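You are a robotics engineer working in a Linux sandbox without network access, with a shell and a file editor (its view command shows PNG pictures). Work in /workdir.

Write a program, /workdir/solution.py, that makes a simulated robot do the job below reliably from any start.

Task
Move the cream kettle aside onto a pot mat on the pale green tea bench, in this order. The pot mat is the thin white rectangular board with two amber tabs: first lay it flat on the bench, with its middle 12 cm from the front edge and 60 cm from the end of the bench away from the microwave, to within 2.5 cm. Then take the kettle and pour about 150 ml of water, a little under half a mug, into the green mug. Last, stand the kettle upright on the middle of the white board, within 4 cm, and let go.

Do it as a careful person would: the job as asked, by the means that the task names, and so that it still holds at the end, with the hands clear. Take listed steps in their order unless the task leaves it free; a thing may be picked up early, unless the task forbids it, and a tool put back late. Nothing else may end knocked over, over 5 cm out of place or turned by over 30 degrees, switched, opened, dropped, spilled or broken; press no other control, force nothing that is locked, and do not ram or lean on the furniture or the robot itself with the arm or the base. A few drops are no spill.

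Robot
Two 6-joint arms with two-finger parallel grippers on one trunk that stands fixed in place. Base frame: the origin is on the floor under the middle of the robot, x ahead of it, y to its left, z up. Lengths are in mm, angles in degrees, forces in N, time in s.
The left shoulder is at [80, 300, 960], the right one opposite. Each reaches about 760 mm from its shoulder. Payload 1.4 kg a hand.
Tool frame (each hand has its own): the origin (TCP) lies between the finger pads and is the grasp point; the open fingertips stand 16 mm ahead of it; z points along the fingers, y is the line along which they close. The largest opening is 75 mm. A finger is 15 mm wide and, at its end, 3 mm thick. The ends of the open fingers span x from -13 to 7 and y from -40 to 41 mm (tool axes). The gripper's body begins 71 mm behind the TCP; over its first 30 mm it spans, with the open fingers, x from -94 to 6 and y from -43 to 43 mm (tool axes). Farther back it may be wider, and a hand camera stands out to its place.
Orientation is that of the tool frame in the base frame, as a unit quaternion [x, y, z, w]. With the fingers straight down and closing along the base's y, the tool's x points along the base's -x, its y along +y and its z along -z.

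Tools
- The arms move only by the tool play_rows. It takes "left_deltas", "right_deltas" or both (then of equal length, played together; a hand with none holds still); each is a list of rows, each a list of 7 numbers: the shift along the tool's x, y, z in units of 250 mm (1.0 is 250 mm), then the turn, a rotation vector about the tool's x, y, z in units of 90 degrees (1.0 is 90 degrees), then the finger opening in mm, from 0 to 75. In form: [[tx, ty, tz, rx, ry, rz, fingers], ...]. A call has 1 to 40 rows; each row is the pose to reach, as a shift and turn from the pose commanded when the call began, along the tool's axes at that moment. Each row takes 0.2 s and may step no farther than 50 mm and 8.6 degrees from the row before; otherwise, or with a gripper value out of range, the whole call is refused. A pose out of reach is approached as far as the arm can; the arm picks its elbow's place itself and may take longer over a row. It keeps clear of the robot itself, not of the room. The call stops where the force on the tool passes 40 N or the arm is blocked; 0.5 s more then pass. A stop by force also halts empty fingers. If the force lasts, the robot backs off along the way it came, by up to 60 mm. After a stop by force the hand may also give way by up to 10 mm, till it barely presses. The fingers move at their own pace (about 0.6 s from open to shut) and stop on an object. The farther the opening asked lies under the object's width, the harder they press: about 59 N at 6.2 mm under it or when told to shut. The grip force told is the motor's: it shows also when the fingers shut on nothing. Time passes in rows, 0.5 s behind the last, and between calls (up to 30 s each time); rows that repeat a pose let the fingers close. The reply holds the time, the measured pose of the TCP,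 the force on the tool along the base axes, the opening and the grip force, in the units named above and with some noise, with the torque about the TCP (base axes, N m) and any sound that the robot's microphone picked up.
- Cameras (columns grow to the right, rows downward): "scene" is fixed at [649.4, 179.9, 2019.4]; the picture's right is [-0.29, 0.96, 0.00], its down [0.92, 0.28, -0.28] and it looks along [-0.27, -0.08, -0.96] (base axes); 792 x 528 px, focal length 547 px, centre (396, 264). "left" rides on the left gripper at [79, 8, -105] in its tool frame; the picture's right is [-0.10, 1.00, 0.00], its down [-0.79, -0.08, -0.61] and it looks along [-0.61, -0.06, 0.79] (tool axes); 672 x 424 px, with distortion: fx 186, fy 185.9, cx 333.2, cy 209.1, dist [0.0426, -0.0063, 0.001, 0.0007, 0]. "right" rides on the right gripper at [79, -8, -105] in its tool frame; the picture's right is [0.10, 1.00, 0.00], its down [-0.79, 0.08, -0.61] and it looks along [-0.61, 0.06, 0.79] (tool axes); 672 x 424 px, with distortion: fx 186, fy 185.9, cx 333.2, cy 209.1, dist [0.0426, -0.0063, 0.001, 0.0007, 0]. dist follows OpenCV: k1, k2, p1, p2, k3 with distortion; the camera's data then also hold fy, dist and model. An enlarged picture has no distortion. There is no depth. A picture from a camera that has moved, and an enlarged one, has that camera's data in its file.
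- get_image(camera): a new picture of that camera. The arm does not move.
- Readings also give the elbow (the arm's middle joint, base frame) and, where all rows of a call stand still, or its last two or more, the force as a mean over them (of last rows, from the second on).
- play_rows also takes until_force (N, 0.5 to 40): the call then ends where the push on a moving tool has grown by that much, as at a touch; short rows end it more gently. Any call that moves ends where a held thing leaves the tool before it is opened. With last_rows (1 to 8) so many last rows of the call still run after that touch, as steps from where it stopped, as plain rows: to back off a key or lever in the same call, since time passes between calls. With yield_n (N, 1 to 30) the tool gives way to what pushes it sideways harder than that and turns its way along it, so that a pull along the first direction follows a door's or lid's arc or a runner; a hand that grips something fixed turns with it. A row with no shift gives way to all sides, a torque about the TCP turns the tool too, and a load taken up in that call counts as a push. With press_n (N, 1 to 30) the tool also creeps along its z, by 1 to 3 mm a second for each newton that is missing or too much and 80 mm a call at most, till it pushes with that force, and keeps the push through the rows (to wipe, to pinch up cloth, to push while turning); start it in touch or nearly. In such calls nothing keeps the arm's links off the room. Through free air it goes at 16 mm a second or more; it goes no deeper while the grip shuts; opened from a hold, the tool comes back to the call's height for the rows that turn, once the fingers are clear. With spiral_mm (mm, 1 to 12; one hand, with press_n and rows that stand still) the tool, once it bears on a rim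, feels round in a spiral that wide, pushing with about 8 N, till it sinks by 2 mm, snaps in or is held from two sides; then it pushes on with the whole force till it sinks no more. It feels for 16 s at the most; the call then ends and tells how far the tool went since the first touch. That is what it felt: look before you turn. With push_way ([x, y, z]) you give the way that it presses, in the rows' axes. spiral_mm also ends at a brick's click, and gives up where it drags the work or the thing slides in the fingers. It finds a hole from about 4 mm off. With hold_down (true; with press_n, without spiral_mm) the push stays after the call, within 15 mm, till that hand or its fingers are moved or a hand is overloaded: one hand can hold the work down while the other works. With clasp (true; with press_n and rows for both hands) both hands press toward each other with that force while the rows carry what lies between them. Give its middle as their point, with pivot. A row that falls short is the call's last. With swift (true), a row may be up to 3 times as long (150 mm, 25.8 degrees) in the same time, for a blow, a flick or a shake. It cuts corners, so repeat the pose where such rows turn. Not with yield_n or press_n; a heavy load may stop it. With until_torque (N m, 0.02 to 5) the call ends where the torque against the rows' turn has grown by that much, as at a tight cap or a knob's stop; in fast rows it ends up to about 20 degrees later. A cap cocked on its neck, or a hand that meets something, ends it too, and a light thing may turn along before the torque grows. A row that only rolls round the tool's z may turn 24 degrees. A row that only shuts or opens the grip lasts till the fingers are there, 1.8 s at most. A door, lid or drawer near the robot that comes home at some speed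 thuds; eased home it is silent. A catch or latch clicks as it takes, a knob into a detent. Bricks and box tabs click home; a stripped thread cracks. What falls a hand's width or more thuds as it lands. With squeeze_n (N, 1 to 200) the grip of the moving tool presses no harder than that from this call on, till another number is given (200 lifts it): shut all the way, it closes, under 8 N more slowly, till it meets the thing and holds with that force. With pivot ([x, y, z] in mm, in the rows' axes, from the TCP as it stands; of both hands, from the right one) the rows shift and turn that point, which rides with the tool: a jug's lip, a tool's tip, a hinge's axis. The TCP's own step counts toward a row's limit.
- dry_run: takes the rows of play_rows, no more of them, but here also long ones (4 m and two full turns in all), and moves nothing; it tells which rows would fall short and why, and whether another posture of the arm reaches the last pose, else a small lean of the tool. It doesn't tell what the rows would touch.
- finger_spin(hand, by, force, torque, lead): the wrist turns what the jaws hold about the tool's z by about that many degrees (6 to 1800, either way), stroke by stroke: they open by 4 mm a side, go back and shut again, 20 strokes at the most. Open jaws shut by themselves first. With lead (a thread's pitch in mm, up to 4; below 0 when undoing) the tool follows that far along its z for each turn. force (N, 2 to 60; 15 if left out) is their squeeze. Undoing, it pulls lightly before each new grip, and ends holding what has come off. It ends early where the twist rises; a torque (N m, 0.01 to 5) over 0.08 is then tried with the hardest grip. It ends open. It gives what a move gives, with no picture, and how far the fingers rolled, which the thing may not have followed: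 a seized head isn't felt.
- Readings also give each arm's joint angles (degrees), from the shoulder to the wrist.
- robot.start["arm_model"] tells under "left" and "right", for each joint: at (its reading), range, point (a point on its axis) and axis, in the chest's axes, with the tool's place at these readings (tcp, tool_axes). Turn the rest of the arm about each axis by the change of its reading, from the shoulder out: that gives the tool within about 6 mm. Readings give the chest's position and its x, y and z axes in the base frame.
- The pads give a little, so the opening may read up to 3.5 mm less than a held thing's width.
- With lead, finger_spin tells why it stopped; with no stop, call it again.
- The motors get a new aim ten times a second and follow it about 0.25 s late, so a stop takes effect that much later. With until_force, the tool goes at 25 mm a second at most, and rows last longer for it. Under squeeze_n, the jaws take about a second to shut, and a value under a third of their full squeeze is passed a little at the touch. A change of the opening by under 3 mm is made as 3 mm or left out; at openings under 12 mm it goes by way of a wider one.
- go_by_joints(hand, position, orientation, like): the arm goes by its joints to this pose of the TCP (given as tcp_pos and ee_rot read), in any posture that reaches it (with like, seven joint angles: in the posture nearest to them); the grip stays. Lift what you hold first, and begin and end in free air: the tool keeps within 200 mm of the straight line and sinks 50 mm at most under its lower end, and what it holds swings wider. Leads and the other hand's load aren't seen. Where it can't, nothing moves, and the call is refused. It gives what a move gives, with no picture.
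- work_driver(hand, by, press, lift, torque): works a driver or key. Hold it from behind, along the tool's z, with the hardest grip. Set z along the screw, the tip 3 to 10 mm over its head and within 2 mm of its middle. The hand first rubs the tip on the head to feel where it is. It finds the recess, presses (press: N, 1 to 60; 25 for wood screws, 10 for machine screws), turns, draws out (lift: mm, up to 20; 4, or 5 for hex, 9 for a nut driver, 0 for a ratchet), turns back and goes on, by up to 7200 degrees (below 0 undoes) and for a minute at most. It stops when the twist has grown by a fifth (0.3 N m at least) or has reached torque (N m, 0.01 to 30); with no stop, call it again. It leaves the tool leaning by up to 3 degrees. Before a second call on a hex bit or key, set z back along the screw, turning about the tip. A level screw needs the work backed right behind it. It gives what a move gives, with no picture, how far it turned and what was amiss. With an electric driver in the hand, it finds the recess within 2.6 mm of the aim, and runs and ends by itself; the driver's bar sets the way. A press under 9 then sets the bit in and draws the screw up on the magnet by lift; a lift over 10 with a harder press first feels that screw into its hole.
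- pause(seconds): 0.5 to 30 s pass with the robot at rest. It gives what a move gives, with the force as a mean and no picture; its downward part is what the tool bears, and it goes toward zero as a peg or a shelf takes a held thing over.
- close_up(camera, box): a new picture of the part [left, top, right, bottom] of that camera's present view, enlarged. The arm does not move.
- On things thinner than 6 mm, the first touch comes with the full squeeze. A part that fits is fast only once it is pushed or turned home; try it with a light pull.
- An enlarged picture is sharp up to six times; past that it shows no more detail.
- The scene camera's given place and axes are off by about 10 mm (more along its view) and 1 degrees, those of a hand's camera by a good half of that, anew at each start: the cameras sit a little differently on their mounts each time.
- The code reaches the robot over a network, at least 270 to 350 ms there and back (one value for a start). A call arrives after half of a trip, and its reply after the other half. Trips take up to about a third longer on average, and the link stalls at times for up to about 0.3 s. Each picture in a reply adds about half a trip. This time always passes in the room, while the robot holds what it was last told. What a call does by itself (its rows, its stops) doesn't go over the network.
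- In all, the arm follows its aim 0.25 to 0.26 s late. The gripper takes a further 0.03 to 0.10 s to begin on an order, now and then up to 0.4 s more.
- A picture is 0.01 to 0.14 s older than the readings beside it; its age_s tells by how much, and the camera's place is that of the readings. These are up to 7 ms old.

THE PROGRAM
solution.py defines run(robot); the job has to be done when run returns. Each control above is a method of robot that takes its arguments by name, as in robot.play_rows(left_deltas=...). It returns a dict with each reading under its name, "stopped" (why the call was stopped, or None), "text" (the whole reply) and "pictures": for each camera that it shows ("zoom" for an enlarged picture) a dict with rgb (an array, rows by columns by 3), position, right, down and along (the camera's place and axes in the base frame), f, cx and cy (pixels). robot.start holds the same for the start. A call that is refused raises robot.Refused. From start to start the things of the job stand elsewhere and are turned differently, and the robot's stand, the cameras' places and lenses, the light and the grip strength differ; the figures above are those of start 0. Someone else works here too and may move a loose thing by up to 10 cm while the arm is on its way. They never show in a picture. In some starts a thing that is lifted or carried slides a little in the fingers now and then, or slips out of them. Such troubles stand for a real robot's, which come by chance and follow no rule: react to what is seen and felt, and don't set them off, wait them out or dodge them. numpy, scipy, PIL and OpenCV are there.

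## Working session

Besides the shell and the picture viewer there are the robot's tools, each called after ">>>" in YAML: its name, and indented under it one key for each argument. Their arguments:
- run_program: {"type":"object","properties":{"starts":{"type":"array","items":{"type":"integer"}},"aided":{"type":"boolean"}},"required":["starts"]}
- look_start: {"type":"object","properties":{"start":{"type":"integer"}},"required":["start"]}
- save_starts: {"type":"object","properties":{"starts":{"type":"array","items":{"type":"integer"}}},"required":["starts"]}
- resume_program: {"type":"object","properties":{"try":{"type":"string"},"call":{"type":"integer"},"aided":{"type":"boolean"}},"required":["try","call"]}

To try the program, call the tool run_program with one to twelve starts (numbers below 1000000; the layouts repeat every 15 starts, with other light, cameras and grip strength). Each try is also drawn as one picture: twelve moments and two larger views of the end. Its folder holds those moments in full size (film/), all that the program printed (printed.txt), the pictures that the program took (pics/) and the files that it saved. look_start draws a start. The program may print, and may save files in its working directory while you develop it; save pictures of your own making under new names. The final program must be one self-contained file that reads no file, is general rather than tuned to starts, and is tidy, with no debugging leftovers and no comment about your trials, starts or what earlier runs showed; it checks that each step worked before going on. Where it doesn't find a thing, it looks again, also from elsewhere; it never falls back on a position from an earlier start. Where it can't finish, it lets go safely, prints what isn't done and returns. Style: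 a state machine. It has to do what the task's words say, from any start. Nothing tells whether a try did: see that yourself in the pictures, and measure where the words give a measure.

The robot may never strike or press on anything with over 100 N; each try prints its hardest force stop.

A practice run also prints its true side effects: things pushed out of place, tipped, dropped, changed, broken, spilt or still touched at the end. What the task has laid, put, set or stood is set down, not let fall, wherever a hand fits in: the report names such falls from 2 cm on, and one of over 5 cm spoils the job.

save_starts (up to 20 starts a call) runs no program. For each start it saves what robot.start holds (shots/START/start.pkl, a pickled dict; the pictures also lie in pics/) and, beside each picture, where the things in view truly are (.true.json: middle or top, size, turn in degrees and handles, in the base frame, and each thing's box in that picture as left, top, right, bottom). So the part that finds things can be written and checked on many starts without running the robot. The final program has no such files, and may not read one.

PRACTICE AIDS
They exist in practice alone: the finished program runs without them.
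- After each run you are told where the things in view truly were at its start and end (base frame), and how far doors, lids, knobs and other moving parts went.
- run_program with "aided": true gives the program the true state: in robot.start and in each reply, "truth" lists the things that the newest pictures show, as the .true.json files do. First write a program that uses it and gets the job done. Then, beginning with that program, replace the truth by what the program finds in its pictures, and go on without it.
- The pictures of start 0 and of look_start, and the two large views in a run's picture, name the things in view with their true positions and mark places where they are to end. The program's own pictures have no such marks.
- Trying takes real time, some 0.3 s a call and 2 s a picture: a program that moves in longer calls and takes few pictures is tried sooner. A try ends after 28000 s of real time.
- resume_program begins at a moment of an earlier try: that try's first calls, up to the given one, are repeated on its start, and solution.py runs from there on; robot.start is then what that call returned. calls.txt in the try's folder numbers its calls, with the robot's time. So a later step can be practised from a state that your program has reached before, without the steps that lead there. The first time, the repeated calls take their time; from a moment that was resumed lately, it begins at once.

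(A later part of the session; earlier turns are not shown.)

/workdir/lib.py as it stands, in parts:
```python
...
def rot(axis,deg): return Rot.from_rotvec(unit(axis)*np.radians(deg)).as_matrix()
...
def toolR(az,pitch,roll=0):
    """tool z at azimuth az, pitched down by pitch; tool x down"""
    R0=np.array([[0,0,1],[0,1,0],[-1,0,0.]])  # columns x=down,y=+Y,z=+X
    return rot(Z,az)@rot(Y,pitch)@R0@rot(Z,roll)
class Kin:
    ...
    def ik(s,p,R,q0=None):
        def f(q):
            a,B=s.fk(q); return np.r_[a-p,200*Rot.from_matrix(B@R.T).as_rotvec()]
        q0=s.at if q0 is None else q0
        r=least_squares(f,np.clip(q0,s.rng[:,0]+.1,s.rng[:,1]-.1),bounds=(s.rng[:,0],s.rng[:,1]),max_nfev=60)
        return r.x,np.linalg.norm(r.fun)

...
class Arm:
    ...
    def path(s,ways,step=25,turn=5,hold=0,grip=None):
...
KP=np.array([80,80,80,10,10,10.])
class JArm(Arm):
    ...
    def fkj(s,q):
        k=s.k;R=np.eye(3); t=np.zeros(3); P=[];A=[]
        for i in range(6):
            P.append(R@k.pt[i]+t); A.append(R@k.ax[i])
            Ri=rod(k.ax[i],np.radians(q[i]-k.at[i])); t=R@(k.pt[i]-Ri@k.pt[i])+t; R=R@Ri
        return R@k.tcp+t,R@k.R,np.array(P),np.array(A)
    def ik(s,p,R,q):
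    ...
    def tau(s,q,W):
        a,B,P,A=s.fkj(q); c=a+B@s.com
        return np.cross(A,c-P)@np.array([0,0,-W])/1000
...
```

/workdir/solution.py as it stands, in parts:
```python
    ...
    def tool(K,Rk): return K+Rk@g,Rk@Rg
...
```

```bash
cd /workdir; cat > tmp/lay.py <<'E'
import json,glob,pickle,numpy as np
LAY={}
for i in range(20):
    T={}
    for f in sorted(glob.glob(f'/workdir/shots/{i}/pics/*.true.json')):
        for o in json.load(open(f))['things']:
            T.setdefault(o['name'],[])
            if all(o.get('centre')!=p.get('centre') for p in T[o['name']]): T[o['name']].append(o)
    LAY[i]=T
def green(i):
    ms=[m for k,v in LAY[i].items() if 'mug' in k for m in v]
    m=max(ms,key=lambda m:m['centre'][1]); a=np.radians(m['yaw'])
    return np.array(m['centre'][:2])-19*np.array([np.cos(a),np.sin(a)]),m['yaw']
if __name__=='__main__':
    for i in range(20):
        T=LAY[i]; s=pickle.load(open(f'/workdir/shots/{i}/start.pkl','rb')); c=s['pictures']['scene']
        m,yaw=green(i); d=np.array(c['position'])-[*m,995]
        mat=T['place mat blank'][0]
        print(i,'by',T['tea bench'][0]['top'],'mug',m.round(),yaw,'mat',mat['centre'],mat['yaw'],'ket',T['kettle'][0]['centre'],T['kettle'][0]['yaw'],'cam az %.0f off %.0f'%(np.degrees(np.arctan2(d[1],d[0])),np.degrees(np.arctan2(np.hypot(*d[:2]),d[2]))),'f',round(c['f']))
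E
python3 tmp/lay.py
```

```text
0 by [608.0, 200.0, 900.0] mug [433. 362.] 84.0 mat [381.0, -196.0, 902.0] -90.0 ket [688.0, 187.0, 1014.0] -90.0 cam az -40 off 15 f 547
1 by [608.0, 250.0, 900.0] mug [462. 444.] 50.0 mat [446.0, -35.0, 902.0] -90.0 ket [688.0, 237.0, 1014.0] -90.0 cam az -46 off 22 f 684
2 by [608.0, 200.0, 900.0] mug [404. 353.] 23.0 mat [417.0, -126.0, 902.0] -90.0 ket [688.0, 187.0, 1014.0] -90.0 cam az 78 off 34 f 725
3 by [608.0, 100.0, 900.0] mug [469. 244.] -6.0 mat [436.0, -195.0, 902.0] -90.0 ket [688.0, 87.0, 1014.0] -90.0 cam az -161 off 18 f 725
4 by [608.0, 100.0, 900.0] mug [399. 213.] 9.0 mat [389.0, -240.0, 902.0] -90.0 ket [688.0, 87.0, 1014.0] -90.0 cam az -79 off 23 f 553
5 by [608.0, 150.0, 900.0] mug [469. 318.] 135.0 mat [455.0, -251.0, 902.0] -90.0 ket [688.0, 137.0, 1014.0] -90.0 cam az -74 off 13 f 482
6 by [608.0, 100.0, 900.0] mug [500. 259.] 175.0 mat [424.0, -221.0, 902.0] -90.0 ket [688.0, 87.0, 1014.0] -90.0 cam az -118 off 17 f 502
7 by [608.0, 200.0, 900.0] mug [414. 306.] -102.0 mat [386.0, -129.0, 902.0] -90.0 ket [688.0, 187.0, 1014.0] -90.0 cam az -78 off 27 f 615
8 by [608.0, 150.0, 900.0] mug [484. 200.] -109.0 mat [509.0, -142.0, 902.0] -90.0 ket [688.0, 137.0, 1014.0] -90.0 cam az -130 off 23 f 666
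9 by [608.0, 100.0, 900.0] mug [410. 287.] 119.0 mat [388.0, -215.0, 902.0] -90.0 ket [688.0, 87.0, 1014.0] -90.0 cam az -77 off 14 f 528
10 by [608.0, 200.0, 900.0] mug [467. 317.] 75.0 mat [500.0, -113.0, 902.0] -90.0 ket [688.0, 187.0, 1014.0] -90.0 cam az -70 off 21 f 634
11 by [608.0, 100.0, 900.0] mug [426. 177.] 7.0 mat [419.0, -180.0, 902.0] -90.0 ket [688.0, 87.0, 1014.0] -90.0 cam az -43 off 11 f 472
12 by [608.0, 100.0, 900.0] mug [431. 182.] 108.0 mat [383.0, -130.0, 902.0] -90.0 ket [688.0, 87.0, 1014.0] -90.0 cam az -117 off 30 f 674
13 by [608.0, 100.0, 900.0] mug [460. 221.] 135.0 mat [472.0, -237.0, 902.0] -90.0 ket [688.0, 87.0, 1014.0] -90.0 cam az -144 off 21 f 662
14 by [608.0, 150.0, 900.0] mug [486. 322.] -66.0 mat [395.0, -211.0, 902.0] -90.0 ket [688.0, 137.0, 1014.0] -90.0 cam az -81 off 33 f 554
15 by [608.0, 200.0, 900.0] mug [433. 362.] 84.0 mat [381.0, -196.0, 902.0] -90.0 ket [688.0, 187.0, 1014.0] -90.0 cam az -85 off 16 f 499
16 by [608.0, 250.0, 900.0] mug [462. 444.] 50.0 mat [446.0, -35.0, 902.0] -90.0 ket [688.0, 237.0, 1014.0] -90.0 cam az -80 off 14 f 419
17 by [608.0, 200.0, 900.0] mug [404. 353.] 23.0 mat [417.0, -126.0, 902.0] -90.0 ket [688.0, 187.0, 1014.0] -90.0 cam az -21 off 10 f 593
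18 by [608.0, 100.0, 900.0] mug [469. 244.] -6.0 mat [436.0, -195.0, 902.0] -90.0 ket [688.0, 87.0, 1014.0] -90.0 cam az -160 off 12 f 562
19 by [608.0, 100.0, 900.0] mug [399. 213.] 9.0 mat [389.0, -240.0, 902.0] -90.0 ket [688.0, 87.0, 1014.0] -90.0 cam az -161 off 16 f 534
```

```bash
cd /workdir; ls runs/010_start13/pics | head -50; ls runs/009_start13/pics runs/008_start13/pics runs/007_start13/pics
```

```text
000_left.json
000_left.png
000_right.json
000_right.png
000_scene.json
000_scene.png
009_scene.json
009_scene.png
012_zoom.json
012_zoom.png
014_zoom.json
014_zoom.png
017_zoom.json
017_zoom.png
019_zoom.json
019_zoom.png
022_zoom.json
022_zoom.png
024_zoom.json
024_zoom.png
027_zoom.json
027_zoom.png
029_zoom.json
029_zoom.png
032_zoom.json
032_zoom.png
034_zoom.json
034_zoom.png
037_zoom.json
037_zoom.png
039_zoom.json
039_zoom.png
042_zoom.json
042_zoom.png
044_zoom.json
044_zoom.png
047_zoom.json
047_zoom.png
050_zoom.json
050_zoom.png
runs/007_start13/pics:
000_left.json
000_left.png
000_right.json
000_right.png
000_scene.json
000_scene.png

runs/008_start13/pics:
000_left.json
000_left.png
000_right.json
000_right.png
000_scene.json
000_scene.png

runs/009_start13/pics:
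000_left.json
000_left.png
000_right.json
000_right.png
000_scene.json
000_scene.png
009_scene.json
009_scene.png
010_left.json
010_left.png
014_left.json
014_left.png
016_left.json
016_left.png
019_left.json
019_left.png
```

```bash
cd /workdir; cat > tmp/explore.py <<'E'
import sys; sys.path.insert(0,'/workdir'); sys.path.insert(0,'/workdir/tmp')
from lib import *
from lay import *
from scipy.optimize import minimize
class Rb: pass
rb=Rb(); rb.start=pickle.load(open('shots/13/start.pkl','rb'))
L=JArm(rb,'left'); Rr=JArm(rb,'right')
sp=np.array([0,78,194.])
for pitch in (5,15):
  Rg=toolR(0,pitch,-4); g=np.array([0,-124,125.])
  L.com=Rg.T@(np.array([0,5,55])-g)
  print('pitch',pitch)
  for i in (1,0,2,6,8,11,14,4):
    mug,_=green(i)
    print('mug',i,mug.round())
    for psi in (-75,-65,-55,-45,-35,-25):
        out=[]; q=np.array([0,0,110,0,90+psi*.7,30.])
        for th in (0,20,35,45,55,65,75,85):
            Rk=rot(Z,psi)@rot(X,-th); z=max(1025,925+194*np.cos(np.radians(th)))
            S=np.array([*mug,z])-rot(Z,psi)@Y*max(15,60-th*1.2); K=S-Rk@sp
            p,R=K+Rk@g,Rk@Rg
            q,e=L.ik(p,R,q); q,e=L.ik(p,R,q)
            qc=q-np.degrees(L.tau(q,14.5)/KP)
            d=np.linalg.norm(L.fkj(qc)[0]-p)
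            out.append(f'{d:4.0f}' if e<2 else '   x')
            if th==65: q65=q;qc65=qc
        print('  ',psi,' '.join(out),q65.round(),qc65.round())
E
python3 tmp/explore.py
```

```text
pitch 5
mug 1 [462. 444.]
   -75    x    x    x    x    x    x    x    x [ -47.   82.   19.   87.   36. -106.] [ -47.   76.   15.   77.   27. -115.]
   -65    x    x    x    x    x    x    x    x [ -46.   75.   19.   87.   25. -103.] [ -46.   68.   15.   74.   14. -114.]
   -55    x    x    x    x    x    x    x    x [-44.  62.  19.  87.  12. -93.] [ -44.   55.   15.   72.   -0. -105.]
   -45   75   53   50   53   58    x    x    x [-41.   4.  88.  87.   3. -27.] [-41.   2.  85.  89. -11. -25.]
   -35  134   96   68   56   47   42   38   36 [-36. -20. 123.  -5.  15.  61.] [-36. -23. 120. -10.  13.  65.]
   -25  154  135  109   92   77   64   55   49 [-29. -24. 127.  -9.  32.  66.] [-29. -27. 123. -19.  31.  70.]
mug 0 [433. 362.]
   -75    x    x    x    x    x    x    x    x [ -40.   69.   19.   87.   29. -104.] [ -40.   62.   15.   73.   19. -116.]
   -65    x    x    x    x    x    x    x    x [-38.  57.  19.  87.  16. -98.] [ -38.   51.   15.   70.    5. -112.]
   -55   68    x    x    x    x    x    x    x [-34.  16.  56.  87.   4. -74.] [-34.  11.  52.  73.  -9. -86.]
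   -45  134   91   60   48   40   35   32   29 [-29. -31. 128.   3.  12.  59.] [-29. -33. 125.  -2.   9.  63.]
   -35  141  135  107   88   71   57   47   40 [-20. -36. 132.  -2.  30.  65.] [-20. -38. 128. -12.  29.  70.]
   -25  118  137  137  126  111   93   76   62 [-10. -37. 133.  -3.  50.  67.] [-10. -40. 129. -17.  50.  71.]
mug 2 [404. 353.]
   -75    x    x    x    x    x    x    x    x [ -43.   66.   19.   87.   31. -105.] [ -43.   59.   15.   72.   22. -117.]
   -65    x    x    x    x    x    x    x    x [ -41.   55.   19.   87.   19. -101.] [ -41.   48.   15.   70.    8. -114.]
   -55    x    x    x    x    x    x    x    x [-37.  17.  21.  87.   4. -73.] [-37.  13.  17.  67.  -4. -88.]
   -45  138   93   56   43   36   32   30   26 [-31. -38. 131.  10.  10.  57.] [-31. -40. 128.   5.   7.  61.]
   -35  119  134  110   89   69   54   43   36 [-21. -43. 135.   3.  30.  65.] [-21. -45. 131.  -6.  29.  70.]
   -25   97  125  136  128  113   92   73   58 [ -8. -45. 136.   2.  52.  67.] [ -8. -48. 131. -12.  52.  72.]
mug 6 [500. 259.]
   -75    x    x    x    x    x    x    x    x [-16.  37.  19.  87.   3. -62.] [-16.  31.  15.  70.  -8. -74.]
   -65  108   74   54   46   41   39   38   35 [-12. -14. 117.   2.   8.  54.] [-12. -17. 114.  -2.   5.  59.]
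   -55  150  119   91   75   63   54   48   44 [ -7. -19. 123.  -9.  24.  64.] [ -7. -22. 120. -17.  23.  68.]
   -45  152  145  126  111   96   82   71   62 [  1. -22. 126. -11.  41.  67.] [  1. -25. 121. -23.  41.  71.]
   -35  135  148  147  140  130  116  102   89 [  9. -22. 126. -12.  59.  68.] [  9. -25. 121. -27.  59.  72.]
   -25  117  139  152  155  153  146  135  122 [ 16. -20. 125. -13.  76.  69.] [ 16. -24. 120. -31.  76.  73.]
mug 8 [484. 200.]
   -75   95   64   47   42   41   41   41    x [ -6. -13. 114.  14.   5.  45.] [ -6. -16. 111.  11.  -1.  49.]
   -65  145  111   82   67   56   49   44   40 [ -0. -20. 123.  -8.  20.  63.] [ -0. -22. 120. -15.  19.  68.]
   -55  153  142  120  104   89   75   64   56 [  7. -23. 126. -10.  38.  66.] [  7. -26. 122. -21.  37.  70.]
   -45  137  147  144  135  123  109   94   82 [ 15. -23. 127. -11.  56.  68.] [ 15. -27. 122. -26.  55.  72.]
   -35  118  139  151  153  149  141  128  114 [ 23. -22. 126. -12.  73.  68.] [ 23. -26. 121. -30.  73.  73.]
   -25  103  128  148  157  162  163  158  147 [ 29. -18. 123. -13.  90.  69.] [ 29. -22. 118. -33.  90.  73.]
mug 11 [426. 177.]
   -75  123   80   54   44   38   35   33   29 [ -1. -28. 126.   5.   9.  56.] [ -1. -30. 123.   1.   6.  60.]
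   -65  147  130   99   81   65   53   45   39 [  6. -33. 131.  -3.  27.  65.] [  6. -35. 127. -12.  26.  69.]
   -55  127  140  133  120  104   86   71   59 [ 16. -35. 132.  -4.  47.  67.] [ 16. -38. 128. -18.  46.  71.]
   -45  106  130  143  143  136  123  106   89 [ 26. -35. 132.  -5.  67.  68.] [ 26. -38. 128. -23.  66.  72.]
   -35   89  117  139  149  153  151  141  125 [ 35. -31. 131.  -8.  85.  69.] [ 35. -35. 126. -27.  85.  73.]
   -25   78  105  130  145  157  164  165  157 [ 42. -26. 128. -10. 102.  70.] [ 42. -30. 123. -31. 102.  74.]
mug 14 [486. 322.]
   -75    x    x    x    x    x    x    x    x [-28.  67.  19.  87.  16. -98.] [ -28.   60.   15.   73.    4. -110.]
   -65   70    x    x    x    x    x    x    x [-25.  32.  23.  87.   3. -65.] [-25.  27.  19.  70.  -7. -77.]
   -55  116   79   56   47   41   38   36   34 [-21. -18. 121.  -0.  10.  57.] [-21. -21. 118.  -4.   7.  61.]
   -45  153  125   96   79   66   56   49   44 [-14. -23. 126.  -8.  26.  65.] [-14. -26. 122. -17.  25.  69.]
   -35  146  146  131  116  101   86   73   63 [ -6. -25. 128.  -9.  44.  67.] [ -6. -28. 124. -22.  43.  71.]
   -25  126  143  147  143  134  121  106   91 [  2. -25. 128. -10.  62.  68.] [  2. -29. 123. -27.  62.  72.]
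mug 4 [399. 213.]
   -75   69   46   46   50    x    x    x    x [-12.  -7.  97.  87.   3. -46.] [-12. -10.  95.  84. -11. -48.]
   -65  139  114   74   56   44   36   32   28 [ -5. -40. 133.   5.  16.  62.] [ -5. -41. 129.  -1.  14.  66.]
   -55  114  134  122  103   83   65   51   42 [  6. -44. 135.   2.  37.  66.] [  6. -46. 131.  -9.  36.  70.]
   -45   93  122  138  135  124  105   85   67 [ 19. -44. 135.   1.  59.  68.] [ 19. -47. 131. -15.  59.  72.]
   -35   78  108  133  143  146  140  124  103 [ 30. -42. 135.  -1.  80.  69.] [ 30. -45. 130. -20.  80.  73.]
   -25   68   96  123  138  151  157  154  141 [ 39. -36. 133.  -5.  99.  69.] [ 39. -40. 128. -25.  99.  74.]
pitch 15
mug 1 [462. 444.]
   -75    x    x    x    x    x    x    x    x [ -44.   83.   19.   87.   42. -102.] [ -44.   77.   15.   78.   34. -110.]
   -65    x    x    x    x    x    x    x    x [-43.  77.  19.  87.  31. -97.] [ -43.   70.   15.   76.   22. -107.]
   -55    x    x    x    x    x    x    x    x [-42.  67.  19.  87.  20. -89.] [ -42.   60.   15.   74.    8. -100.]
   -45   86   57    x    x    x    x    x    x [-39.  42.  19.  87.   8. -60.] [-39.  37.  15.  71.  -3. -71.]
   -35  134   89   60   51   50   54   60    x [-35.  -9. 103.  40.   9.  26.] [-35. -11. 100.  38.  -1.  30.]
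   -25  146  123   93   75   62   53   47   41 [-30. -17. 116.   8.  23.  54.] [-30. -20. 112.   0.  19.  59.]
mug 0 [433. 362.]
   -75    x    x    x    x    x    x    x    x [-36.  71.  19.  87.  34. -99.] [ -36.   64.   15.   74.   26. -110.]
   -65    x    x    x    x    x    x    x    x [-35.  62.  19.  87.  23. -92.] [ -35.   55.   15.   72.   12. -104.]
   -55   74    x    x    x    x    x    x    x [-32.  41.  19.  87.  11. -72.] [-32.  35.  15.  69.  -0. -84.]
   -45  133   85   54   46   48   55   65    x [-27. -15. 105.  59.   7.  12.] [-27. -17. 103.  59.  -5.  16.]
   -35  132  122   90   71   56   47   41   35 [-21. -28. 122.  13.  21.  53.] [-21. -30. 119.   7.  17.  57.]
   -25  113  130  121  105   88   71   58   48 [-14. -31. 126.   5.  38.  62.] [-14. -33. 122.  -6.  36.  66.]
mug 2 [404. 353.]
   -75    x    x    x    x    x    x    x    x [ -38.   67.   19.   87.   36. -100.] [ -38.   61.   15.   72.   28. -111.]
   -65    x    x    x    x    x    x    x    x [-37.  58.  19.  87.  25. -94.] [ -37.   51.   15.   70.   15. -106.]
   -55   67    x    x    x    x    x    x    x [-34.  39.  19.  87.  12. -77.] [-34.  33.  15.  68.   2. -90.]
   -45  132   87   51   44   47   56    x    x [-29. -19. 106.  72.   7.   1.] [-29. -20. 104.  73.  -6.   5.]
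   -35  113  123   92   70   54   44   38   31 [-22. -34. 125.  18.  20.  53.] [-22. -36. 122.  11.  16.  57.]
   -25   95  122  122  107   88   69   54   43 [-13. -38. 129.   9.  39.  62.] [-13. -40. 125.  -2.  37.  66.]
mug 6 [500. 259.]
   -75   74    x    x    x    x    x    x    x [-14.  60.  19.  87.  13. -76.] [-14.  54.  15.  74.   1. -87.]
   -65  114   72   54   53   59    x    x    x [-11.   9.  80.  87.   6. -18.] [-11.   6.  78.  90.  -7. -14.]
   -55  147  109   78   63   54   50   47   41 [ -7. -11. 110.  15.  16.  47.] [ -7. -14. 107.  10.  10.  51.]
   -45  145  134  110   93   78   66   57   50 [ -1. -15. 116.   2.  31.  59.] [ -1. -18. 112.  -8.  28.  63.]
   -35  130  140  133  122  109   94   81   70 [  5. -16. 118.  -3.  47.  64.] [  5. -20. 114. -16.  45.  68.]
   -25  115  136  145  143  137  125  112   98 [ 11. -16. 118.  -5.  63.  67.] [ 11. -20. 113. -21.  62.  71.]
mug 8 [484. 200.]
   -75  103   64   53   55    x    x    x    x [ -4.  18.  65.  87.   7. -43.] [ -4.  14.  62.  82.  -7. -47.]
   -65  143  102   70   57   51   49   49   41 [  0. -11. 108.  22.  13.  41.] [  0. -14. 105.  18.   6.  45.]
   -55  146  130  103   86   71   60   53   46 [  6. -16. 116.   4.  28.  58.] [  6. -19. 112.  -5.  24.  62.]
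   -45  132  139  129  117  102   87   74   64 [ 12. -18. 119.  -2.  43.  63.] [ 12. -21. 114. -14.  41.  67.]
   -35  115  136  143  139  131  119  104   91 [ 18. -17. 119.  -4.  60.  66.] [ 18. -21. 114. -20.  58.  70.]
   -25  102  128  146  152  152  147  136  123 [ 24. -15. 117.  -6.  76.  68.] [ 24. -19. 113. -24.  75.  72.]
mug 11 [426. 177.]
   -75  126   77   51   47   52   60    x    x [ 0. -8. 97. 77.  6. -6.] [  0. -10.  95.  79.  -7.  -2.]
   -65  138  118   83   65   53   46   41   35 [  6. -25. 120.  15.  18.  50.] [  6. -27. 116.   9.  13.  55.]
   -55  121  131  117   99   82   66   55   46 [ 13. -28. 124.   5.  35.  61.] [ 13. -31. 120.  -5.  32.  65.]
   -45  103  127  134  127  115   99   82   68 [ 21. -29. 126.   1.  53.  65.] [ 21. -32. 121. -13.  51.  69.]
   -35   90  118  137  142  140  131  116   99 [ 29. -27. 125.  -1.  70.  67.] [ 29. -31. 120. -19.  69.  72.]
   -25   80  108  133  146  154  154  147  133 [ 35. -24. 123.  -3.  86.  69.] [ 35. -28. 118. -23.  86.  73.]
mug 14 [486. 322.]
   -75    x    x    x    x    x    x    x    x [-25.  71.  19.  87.  24. -92.] [ -25.   64.   15.   74.   13. -103.]
   -65   75    x    x    x    x    x    x    x [-23.  55.  19.  87.  12. -73.] [-23.  48.  15.  73.  -0. -85.]
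   -55  121   76   54   51   55   64    x    x [-20.   1.  90.  74.   7.  -4.] [-20.  -2.  87.  76.  -7.   0.]
   -45  147  114   82   66   55   49   45   39 [-15. -15. 114.  13.  18.  50.] [-15. -18. 110.   7.  13.  54.]
   -35  139  135  114   97   81   68   58   50 [ -9. -19. 119.   2.  33.  60.] [ -9. -22. 115.  -8.  30.  64.]
   -25  122  138  135  126  113   98   83   71 [ -2. -20. 120.  -2.  50.  64.] [ -2. -23. 116. -16.  48.  69.]
mug 4 [399. 213.]
   -75   93   52    x    x    x    x    x    x [ -9.  23.  19.  87.   9. -63.] [ -9.  18.  15.  67.   0. -76.]
   -65  130  103   62   48   43   46   52    x [ -4. -27. 116.  40.  10.  31.] [ -4. -29. 113.  38.   1.  35.]
   -55  109  125  104   82   64   50   41   34 [  4. -35. 126.  13.  26.  57.] [  4. -37. 123.   5.  23.  61.]
   -45   92  120  127  116  100   80   63   50 [ 13. -37. 129.   8.  45.  63.] [ 13. -40. 125.  -5.  43.  68.]
   -35   79  110  131  135  130  116   96   78 [ 23. -37. 129.   5.  64.  67.] [ 23. -40. 124. -12.  63.  71.]
   -25   71  100  127  140  147  144  132  113 [ 31. -34. 128.   2.  82.  69.] [ 31. -37. 123. -17.  81.  73.]
```

```bash
cd /workdir; cat > tmp/explore2.py <<'E'
import sys; sys.path.insert(0,'/workdir'); sys.path.insert(0,'/workdir/tmp')
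from lib import *
from lay import *
from scipy.optimize import minimize,differential_evolution
class Rb: pass
rb=Rb(); rb.start=pickle.load(open('shots/13/start.pkl','rb'))
L=JArm(rb,'left'); Rr=JArm(rb,'right')
sp=np.array([0,78,194.])
Rg=toolR(0,5,-4); g=np.array([0,-124,125.]); L.com=Rg.T@(np.array([0,5,55])-g)
def kpose(mug,psi,th):
    Rk=rot(Z,psi)@rot(X,-th); z=max(1025,925+194*np.cos(np.radians(th)))
    S=np.array([*mug,z])-rot(Z,psi)@Y*max(15,60-th*1.2); return S-Rk@sp,Rk
def kdist(P,K,Rk):
    l=(P-K)@Rk; r=np.hypot(l[...,0],l[...,1]); z=l[...,2]
    dr=r-(78-16*np.clip(z,0,205)/205); dz=np.maximum(-z,z-205)
    body=np.hypot(np.maximum(dr,0),np.maximum(dz,0))+np.minimum(np.maximum(dr,dz),0)
    hd=np.linalg.norm(np.stack([l[...,0],np.maximum(np.abs(l[...,1]+95)-35,0),np.maximum(np.abs(l[...,2]-115)-75,0)],-1),axis=-1)-14
    return np.minimum(body,hd)
cam=np.array([79,-8,-105.]); cr,cd,ca=np.array([.1,1,0]),np.array([-.79,.08,-.61]),np.array([-.61,.06,.79])
HAND=np.array([[0,-40,16],[0,40,16],[0,0,-40],[-94,43,-71],[-94,-43,-71],[6,43,-71],[6,-43,-71],[100,0,-105],[80,25,-95],[80,-25,-95]])
ph=np.radians(np.arange(0,360,10)); ring=np.c_[np.cos(ph),np.sin(ph),0*ph]*35
def vis(c,mug,K,Rk,d):
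    P=ring+[*mug,995-d]; u=c-P; x=P+u*(d/u[:,2:]); ok=np.hypot(*(x[:,:2]-mug).T)<35-.01
    u/=np.linalg.norm(u,axis=1)[:,None]
    Q=P[:,None]+u[:,None]*np.arange(60,300,10)[None,:,None]
    return (ok&(kdist(Q,K,Rk).min(1)>5)).sum()
for i in range(15):
    mug,_=green(i)
    for psi in range(-20,-90,-2):
        K,Rk=kpose(mug,psi,65); q=np.array([0,-20,120,0,40,60.])
        for _ in range(3): q,e=L.ik(K+Rk@g,Rk@Rg,q)
        if q[4]<24: break
    poses=[kpose(mug,psi,t) for t in (40,60,80)]
    def ev(q,full=False):
        a,B,P,A=Rr.fkj(q); c=a+B@cam
        pts=np.r_[a+HAND@B.T,[P[2]+(P[3]-P[2])*t for t in (0,.3,.6,1)],P[4:5]]
        rad=np.r_[np.zeros(len(HAND)),np.full(5,45)]
        clr=min((kdist(pts,K,Rk)-rad).min() for K,Rk in poses)
        low=(pts[:,2]-rad).min()
        m=B.T@(np.array([*mug,970])-c); u,v=m@cr/(m@ca),m@cd/(m@ca)
        d=c-[*mug,995]; el=np.degrees(np.arctan2(d[2],np.hypot(*d[:2]))); az=np.degrees(np.arctan2(d[1],d[0]))
        off=az-(psi-90)
        sc=min(el,60)+min(off,75)*.6-max(0,60-clr)-max(0,1130-low)-100*(max(0,abs(u)-1.3)+max(0,-v-.85)+max(0,v-.1)+(m@ca<0)*10)-.01*np.linalg.norm(d)
        if full: return f'el {el:.0f} off {off:.0f} dist {np.linalg.norm(d):.0f} clr {clr:.0f} low {low:.0f} uv {u:.2f} {v:.2f} cam {c.round()} vis',[vis(c,mug,*poses[1],dd) for dd in (50,65,80)]
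        return -sc
    r=differential_evolution(ev,[(10,90),(0,100),(20,120),(-80,80),(15,165),(-110,110)],popsize=12,maxiter=60,seed=1,polish=False)
    print(i,mug.round(),psi,r.x.round(),*ev(r.x,True),flush=True)
E
time python3 tmp/explore2.py
```

```text
0 [433. 362.] -40 [  46.   35.   46.    0.   28. -107.] el 56 off 52 dist 425 clr 66 low 1130 uv 1.28 0.05 cam [ 481.  129. 1347.] vis [np.int64(3), np.int64(3), np.int64(2)]
1 [462. 444.] -30 [  43.   35.   41.   -5.   28. -101.] el 49 off 34 dist 524 clr 131 low 1130 uv 1.30 -0.04 cam [ 487.   98. 1388.] vis [np.int64(0), np.int64(0), np.int64(0)]
2 [404. 353.] -38 [  45.   35.   46.   -0.   21. -107.] el 57 off 56 dist 414 clr 61 low 1130 uv 1.28 0.05 cam [ 474.  137. 1342.] vis [np.int64(5), np.int64(4), np.int64(3)]
3 [469. 244.] -58 [  36.   35.   37.   22.   25. -109.] el 60 off 77 dist 401 clr 60 low 1130 uv 1.26 0.01 cam [ 534.   55. 1343.] vis [np.int64(9), np.int64(9), np.int64(8)]
4 [399. 213.] -62 [  42.   32.   42.   30.   38. -108.] el 60 off 101 dist 355 clr 64 low 1138 uv 1.11 0.05 cam [ 510.   77. 1304.] vis [np.int64(15), np.int64(15), np.int64(13)]
5 [469. 318.] -48 [  40.   35.   47.   -0.   26. -106.] el 56 off 61 dist 408 clr 62 low 1130 uv 1.26 0.04 cam [ 519.   96. 1334.] vis [np.int64(5), np.int64(5), np.int64(4)]
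6 [500. 259.] -56 [  36.   35.   43.    7.   28. -106.] el 59 off 68 dist 407 clr 62 low 1131 uv 1.29 0.10 cam [ 543.   56. 1345.] vis [np.int64(8), np.int64(7), np.int64(6)]
7 [414. 306.] -46 [  42.   35.   42.    9.   19. -109.] el 60 off 67 dist 410 clr 63 low 1130 uv 1.30 0.09 cam [ 488.  115. 1350.] vis [np.int64(8), np.int64(6), np.int64(6)]
8 [484. 200.] -64 [  38.   34.   33.   33.   50. -109.] el 61 off 81 dist 392 clr 62 low 1133 uv 1.03 0.06 cam [ 539.   17. 1338.] vis [np.int64(10), np.int64(9), np.int64(8)]
9 [410. 287.] -50 [  41.   35.   39.   17.   21. -109.] el 60 off 75 dist 402 clr 61 low 1130 uv 1.29 0.03 cam [ 495.  106. 1344.] vis [np.int64(9), np.int64(8), np.int64(7)]
10 [467. 317.] -48 [  42.   35.   45.    3.   31. -105.] el 57 off 60 dist 411 clr 63 low 1130 uv 1.29 0.05 cam [ 514.   97. 1340.] vis [np.int64(6), np.int64(5), np.int64(4)]
11 [426. 177.] -68 [  40.   35.   33.   45.   46. -108.] el 60 off 104 dist 341 clr 63 low 1131 uv 1.00 -0.07 cam [ 527.   39. 1290.] vis [np.int64(16), np.int64(14), np.int64(13)]
12 [431. 182.] -66 [  41.   34.   28.   47.   53. -103.] el 61 off 93 dist 364 clr 61 low 1133 uv 1.03 -0.10 cam [ 513.   23. 1312.] vis [np.int64(13), np.int64(14), np.int64(13)]
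13 [460. 221.] -60 [  33.   30.   46.   17.   19. -109.] el 60 off 82 dist 399 clr 63 low 1143 uv 1.28 0.02 cam [ 534.   36. 1341.] vis [np.int64(9), np.int64(9), np.int64(9)]
14 [486. 322.] -48 [  39.   35.   47.   -4.   28. -103.] el 55 off 58 dist 426 clr 78 low 1130 uv 1.28 0.06 cam [ 528.   81. 1343.] vis [np.int64(4), np.int64(4), np.int64(4)]
real	0m15.432s
user	0m15.449s
sys	0m0.043s
```

```bash
mkdir -p /workdir/src; cd /workdir; cat > src/a_geom.py <<'E'
import cv2
import numpy as np
from scipy import ndimage
from scipy.optimize import differential_evolution, least_squares
from scipy.spatial.transform import Rotation

X, Y, Z = np.eye(3)


class Trouble(Exception):
    """A step that cannot be finished."""


def vec(*values):
    return np.array(values, float)


def norm(v):
    return float(np.linalg.norm(v))


def turn(axis, degrees):
    return cv2.Rodrigues(np.asarray(axis, float) * np.radians(degrees))[0]


def rotvec(R):
    return np.degrees(cv2.Rodrigues(R)[0].ravel())


def from_rotvec(degrees):
    return turn(degrees, 1.0)


def heading(degrees):
    return vec(np.cos(np.radians(degrees)), np.sin(np.radians(degrees)), 0)


def tool_axes(azimuth, pitch, roll=0.0):
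    """Fingers toward the azimuth and pitched down; level, the camera is below them."""
    return turn(Z, azimuth) @ turn(Y, pitch + 90) @ turn(Z, roll)


def between(a, b, share):
    """The pose at that share of the way from pose a to pose b."""
    return a[0] + (b[0] - a[0]) * share, from_rotvec(rotvec(b[1] @ a[1].T) * share) @ a[1]


def fill_in(poses, step, angle):
    """The way along the poses after the first, in even steps of at most that size."""
    way = []
    for a, b in zip(poses, poses[1:]):
        count = int(np.ceil(max(norm(b[0] - a[0]) / step, norm(rotvec(b[1] @ a[1].T)) / angle, 1)))
        way += [between(a, b, i / count) for i in range(1, count + 1)]
    return way
E
cat > src/b_arm.py <<'E'
class Arm:
    """One arm. Its joints are soft, so each aim is led by what load and friction take."""

    STIFFNESS = np.radians([80, 80, 80, 10, 10, 10])   # N m a degree
    FRICTION = vec(0.3, 0.7, 0.7, 0.7, 0.6, 0.5)       # degrees that a joint trails
    MOST_LEAD = 112                                    # mm; beyond it a resting arm counts as blocked
    USED = [0, 1, 3, 4, 5, 6]

    def __init__(self, robot, side):
        self.robot, self.side, self.reply = robot, side, robot.start
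        model, chest = robot.start["arm_model"][side], vec(*robot.start["chest position"])
        self.zero = np.array(model["at"])[self.USED]
        self.limits = np.array(model["range"])[self.USED] + [1.0, -1.0]
        self.limits[2, 0] = 18
        self.points = np.array(model["point"])[self.USED] + chest
        self.axes = np.array([np.array(model["axis"][i]) / norm(model["axis"][i]) for i in self.USED])
        self.tool = np.array(model["tcp"]) + chest, Rotation.from_matrix(np.array(model["tool_axes"]).T).as_matrix()
        self.opening = 75.0
        self.weight, self.load_at = 0.0, np.zeros(3)
        self.start_afresh()

    def start_afresh(self):
        """Take the measured pose as the commanded one, as the robot does after a stop."""
        self.command = self.pose()
        self.aim = self.pose()
        self.q = self.joints()
        self.drag, self.trim = np.zeros(6), np.zeros(6)

    def read(self, name):
        return np.array(self.reply[f"{self.side}_{name}"], float)

    def pose(self):
        return self.read("tcp_pos"), Rotation.from_quat(self.read("ee_rot")).as_matrix()

    def joints(self):
        return self.read("joint angles")[self.USED]

    def chain(self, q):
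        """The tool's pose, and a point on each joint's axis with that axis."""
        R, t, points, axes = np.eye(3), np.zeros(3), [], []
        for point, axis, angle in zip(self.points, self.axes, q - self.zero):
            points.append(R @ point + t)
            axes.append(R @ axis)
            R = R @ turn(axis, angle)
            t = points[-1] - R @ point
        return (R @ self.tool[0] + t, R @ self.tool[1]), np.array(points), np.array(axes)

    def solve(self, pose, q):
        """Joint angles near q for the pose, and by how much they miss it."""
        for _ in range(40):
            (p, R), points, axes = self.chain(q)
            miss = np.r_[pose[0] - p, 200 * np.radians(rotvec(pose[1] @ R.T))]
            if norm(miss) < 0.05:
                break
            J = np.c_[np.cross(axes, p - points), 200 * axes]
            change = np.degrees(np.linalg.solve(J @ J.T + 25 * np.eye(6), J @ miss))
            q = np.clip(q + change * min(1, 15 / np.abs(change).max()), *self.limits.T)
        return q, norm(miss)

    def sag(self, q, weight):
        """How far each joint gives under the load."""
        (p, R), points, axes = self.chain(q)
        return np.cross(axes, p + R @ self.load_at - points)[:, 2] * -weight / 1000 / self.STIFFNESS

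    def lead(self, q, weight):
        return norm(self.chain(q - self.sag(q, weight))[0][0] - self.chain(q)[0][0])

    def solve_way(self, poses):
        q, way = self.q, []
        for pose in poses:
            q, miss = self.solve(pose, q)
            if miss > 8:
                raise Trouble(f"the {self.side} arm does not reach {np.round(pose[0])}")
            way.append(q)
        return way

    def go(self, *poses, step=25, angle=5, **options):
        """Move along straight lines through the poses."""
        return self.follow(self.solve_way(fill_in([self.aim, *poses], step, angle)), **options)

    def follow(self, way, weights=None, opening=None, rest=0, **options):
        """Move through joint angles, one set a row. Tells whether it got to the end."""
        if opening is not None:
            self.opening = float(opening)
        weights = np.full(len(way), self.weight) if weights is None else weights
        aims = [self.command]
        for q, weight in zip(way, weights):
            self.drag = np.clip(self.drag + 3 * (q - self.q), -self.FRICTION, self.FRICTION)
            self.q, self.weight = q, weight
            led = q - self.sag(q, weight) + self.drag + self.trim
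            aims.append(self.chain(np.clip(led, *self.limits.T))[0])
        self.aim = self.chain(self.q)[0]
        rows = fill_in(aims, 48, 8.2) + aims[-1:] * rest
        return all(self.play(rows[i:i + 40], **options) for i in range(0, len(rows), 40))

    def play(self, poses, **options):
        p, R = self.command
        rows = [[*(R.T @ (a - p) / 250), *(rotvec(R.T @ B) / 90), self.opening] for a, B in poses]
        self.reply = self.robot.play_rows(**{f"{self.side}_deltas": np.array(rows).tolist()}, **options)
        self.command = poses[-1]
        if self.reply["stopped"] or "out of reach" in self.reply["text"]:
            self.start_afresh()
            return False
        return True

    def hold(self, rows, **options):
        return self.follow([self.q], rest=rows - 1, **options)

    def settle(self, within=2.5, rounds=3):
        """Work off what the readings still differ from the aim."""
        for _ in range(rounds):
            if norm(self.pose()[0] - self.aim[0]) < within and norm(rotvec(self.pose()[1] @ self.aim[1].T)) < 0.4 * within:
                break
            short = self.q - self.joints()
            self.drag = np.clip(self.drag + 2 * short, -self.FRICTION, self.FRICTION)
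            self.trim = self.trim + 0.7 * short
            self.hold(1)
E
cat > dev.py <<'E'
import glob,os
np_print=None
for f in sorted(glob.glob('/workdir/src/[a-y]_*.py')): exec(compile(open(f).read(),f,'exec'))
np.set_printoptions(precision=1,suppress=True,linewidth=200)
def things(r):
    T={}
    for o in r.get('truth',[]):
        if o['name'] not in T or ('centre' in o and o['centre'][1]>T[o['name']]['centre'][1]): T[o['name']]=o
    return T
def show(a,tag=''):
    p,R=a.pose(); r=a.reply
    extra=[l for l in r['text'].split('\n') if not l.startswith(('left_','right_','chest','time_s','left joints','right joints'))]
    print(f"[{tag}] t={r['time_s']} p={p} err={p-a.aim[0]} dR={rotvec(R@a.aim[1].T)} F={a.read('force')} gap={a.read('finger_gap')} lead={norm(p-a.command[0]):.0f} q={a.joints()} dq={a.joints()-a.q} trim={a.trim} {extra or ''}")
def kt(r):
    T=things(r); k=T.get('kettle')
    if k: print('      kettle',k['centre'],'yaw',k['yaw'],'tilt',k['tilt'],'h',k['handles'][0],'lid',T.get('kettle lid',{}).get('centre'),T.get('kettle lid',{}).get('handles'),T.get('kettle lid',{}).get('axis'))
def true_mug(T):
    m=T['mug']; c=np.array(m['centre'])-19*heading(m['yaw']); c[2]=995; return c
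E
python3 -c "
from dev import *
import lib
print(np.abs(lib.toolR(20,30,10)-tool_axes(20,30,10)).max())
"; cat runs/010_start13/pics/012_zoom.json; cat runs/009_start13/pics/010_left.json; ls runs/010_start13
```

```text
1.1102230246251565e-16
{"position": [154.4, 0.1, 1959.4], "right": [-0.278, -0.9606, 0.0], "down": [-0.9176, 0.2655, -0.2959], "along": [0.2843, -0.0822, -0.9552], "f": 2010.0, "cx": 1001.4, "cy": 136.6, "age_s": 0.043}{"position": [359.1, -43.1, 1032.1], "right": [0.0142, 0.9977, 0.0664], "down": [-0.5398, -0.0483, 0.8404], "along": [0.8417, -0.0479, 0.5378], "f": 186.0, "cx": 333.2, "cy": 209.1, "fy": 185.9, "dist": [0.0426, -0.0063, 0.001, 0.0007, 0], "model": "radial", "age_s": 0.043}calls.txt
film
film.png
pics
printed.txt
solution.py
```

```bash
cd /workdir; cat > exp1.py <<'E'
import sys; sys.path.insert(0,'/workdir')
from dev import *
SP=vec(0,78,194)
def kpose(mug,psi,th,back=None,up=0):
    Rk=turn(Z,psi)@turn(X,-th); z=max(1022,928+194*np.cos(np.radians(th)))+up
    d=np.interp(th,[0,30,45,55],[80,45,22,15]) if back is None else back
    return vec(*mug[:2],z)-heading(psi+90)*d-Rk@SP,Rk
def kdist(P,K,Rk):
    l=(P-K)@Rk; r=np.hypot(l[...,0],l[...,1]); z=l[...,2]
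    dr=r-(78-16*np.clip(z,0,205)/205); dz=np.maximum(-z,z-205)
    body=np.hypot(np.maximum(dr,0),np.maximum(dz,0))+np.minimum(np.maximum(dr,dz),0)
    hd=np.linalg.norm(np.stack([l[...,0],np.maximum(np.abs(l[...,1]+95)-35,0),np.maximum(np.abs(l[...,2]-115)-75,0)],-1),axis=-1)-14
    return np.minimum(body,hd)
cam=np.array([79,-8,-105.]); cr,cd,ca=np.array([.1,1,0]),np.array([-.79,.08,-.61]),np.array([-.61,.06,.79])
HAND=np.array([[0,-40,16],[0,40,16],[0,0,-40],[-94,43,-71],[-94,-43,-71],[6,43,-71],[6,-43,-71],[100,0,-105],[80,25,-95],[80,-25,-95]])
def viewpoint(Rr,mug,psi):
    poses=[kpose(mug,psi,t) for t in (40,60,80)]
    def ev(q):
        (a,B),P,A=Rr.chain(q); c=a+B@cam
        pts=np.r_[a+HAND@B.T,[P[2]+(P[3]-P[2])*t for t in (0,.3,.6,1)],P[4:5]]
        rad=np.r_[np.zeros(len(HAND)),np.full(5,45)]
        clr=min((kdist(pts,K,Rk)-rad).min() for K,Rk in poses)
        low=(pts[:,2]-rad).min()
        m=B.T@(vec(*mug[:2],970)-c); u,v=m@cr/(m@ca),m@cd/(m@ca)
        d=c-mug; el=np.degrees(np.arctan2(d[2],np.hypot(*d[:2]))); az=np.degrees(np.arctan2(d[1],d[0]))
        off=az-(psi-90)
        return -(min(el,52)+min(off,90)*.6-max(0,60-clr)-max(0,1120-low)-100*(max(0,abs(u)-1.2)+max(0,-v-.7)+max(0,v-.1)+(m@ca<0)*10)-.01*np.linalg.norm(d))
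    return differential_evolution(ev,[(10,90),(0,100),(20,120),(-80,80),(15,165),(-110,110)],popsize=10,maxiter=50,seed=1,polish=False).x
def jway(qs,step=4):
    out=[]
    for a,b in zip(qs,qs[1:]):
        n=int(np.ceil(np.abs(b-a).max()/step)); out+=[a+(b-a)*i/n for i in range(1,n+1)]
    return out
def hand_zoom(robot,name,c,p,half):
    d=p-c['position']; z=d@c['along']; x,y=d@c['right']/z,d@c['down']/z
    if 'dist' in c:
        r2=x*x+y*y; k=1+c['dist'][0]*r2+c['dist'][1]*r2*r2; x*=k;y*=k
    u,v=c['cx']+c['f']*x,c['cy']+c['f']*y; h=half*c['f']/z; H,W=c['rgb'].shape[:2]
    return robot.close_up(camera=name,box=[int(max(0,u-1.5*h)),int(max(0,v-h)),int(min(W,u+1.5*h)),int(min(H,v+h))])
def run(robot):
    s=robot.start; T=things(s)
    L=Arm(robot,'left'); Rr=Arm(robot,'right')
    h0=np.array(T['kettle']['handles'][0]); K0=h0+[0,125,-113]
    mug=true_mug(T); print('mug',mug)
    h=h0+[3,8,4]
    R=tool_axes(0,5,-4)
    L.go((vec(330,260,1080),tool_axes(-10,65)),(vec(420,h[1]+110,1130),tool_axes(-20,30)),(h-110*R[:,2]+[0,0,10],R),opening=65); show(L,'pre')
    L.go((h,R),step=10); show(L,'in')
    L.settle(); show(L,'settled')
    L.hold(5,opening=0); show(L,'shut')
    g,Rg=L.pose(); g=g-K0
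    def tool(k): return k[0]+k[1]@g,k[1]@Rg
    L.load_at=Rg.T@(vec(0,0,60)-g)
    for psi in range(-20,-90,-2):
        q=np.array([0,-20,120,0,40,60.])
        for _ in range(3): q,e=L.solve(tool(kpose(mug,psi,65)),q)
        if q[4]<26: break
    print('psi',psi)
    L.follow([L.q]*5,weights=np.linspace(2,9.5,5)); show(L,'preload')
    I=np.eye(3); end=kpose(mug,psi,38)
    mid=between((K0,I),end,.55); mid[0][2]=1045
    ks=fill_in([(K0,I),(K0+[-4,0,24],I)],6,5)+fill_in([(K0+[-4,0,24],I),(K0+[-45,0,95],I)],12,5)+fill_in([(K0+[-45,0,95],I),mid,end],18,3.2)
    way=L.solve_way([tool(k) for k in ks]); print(len(way),[round(L.lead(q,13.5)) for q in way])
    W=np.minimum(13.5,10.5+np.arange(len(way)))
    ok=L.follow(way,weights=W); show(L,'carried')
    L.settle(); show(L,'settled')
    r=robot.get_image(camera='scene'); kt(r); sc=r['pictures']['scene']
    print('   want h',end[0]+end[1]@vec(0,-125,113),'lid',end[0]+end[1]@vec(0,-3,199))
    if not ok: return
    qv=viewpoint(Rr,mug,psi); via=qv.copy(); via[0]=-10
    print('view',qv)
    Rr.follow(jway([Rr.q,vec(-36,-10,85,70,80,-50),via,qv])); show(Rr,'view')
    r=robot.get_image(camera='right'); rc=r['pictures']['right']; kt(r)
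    hand_zoom(robot,'right',rc,mug+[0,0,0],110)
    for th in np.arange(44,80,2.):
        k=kpose(mug,psi,th)
        L.go(tool(k),angle=1); show(L,th)
        r=hand_zoom(robot,'right',rc,mug,90); kt(r)
        print('   want h',k[0]+k[1]@vec(0,-125,113),'lid',k[0]+k[1]@vec(0,-3,199))
    hand_zoom(robot,'scene',sc,mug,90)
    L.go(tool(kpose(mug,psi,55)),tool(kpose(mug,psi,40)),angle=4); show(L,'back')
    r=hand_zoom(robot,'right',rc,mug,90); kt(r)
    hand_zoom(robot,'scene',sc,mug,90)
E
cp exp1.py solution.py
```

```text
(no output)
```

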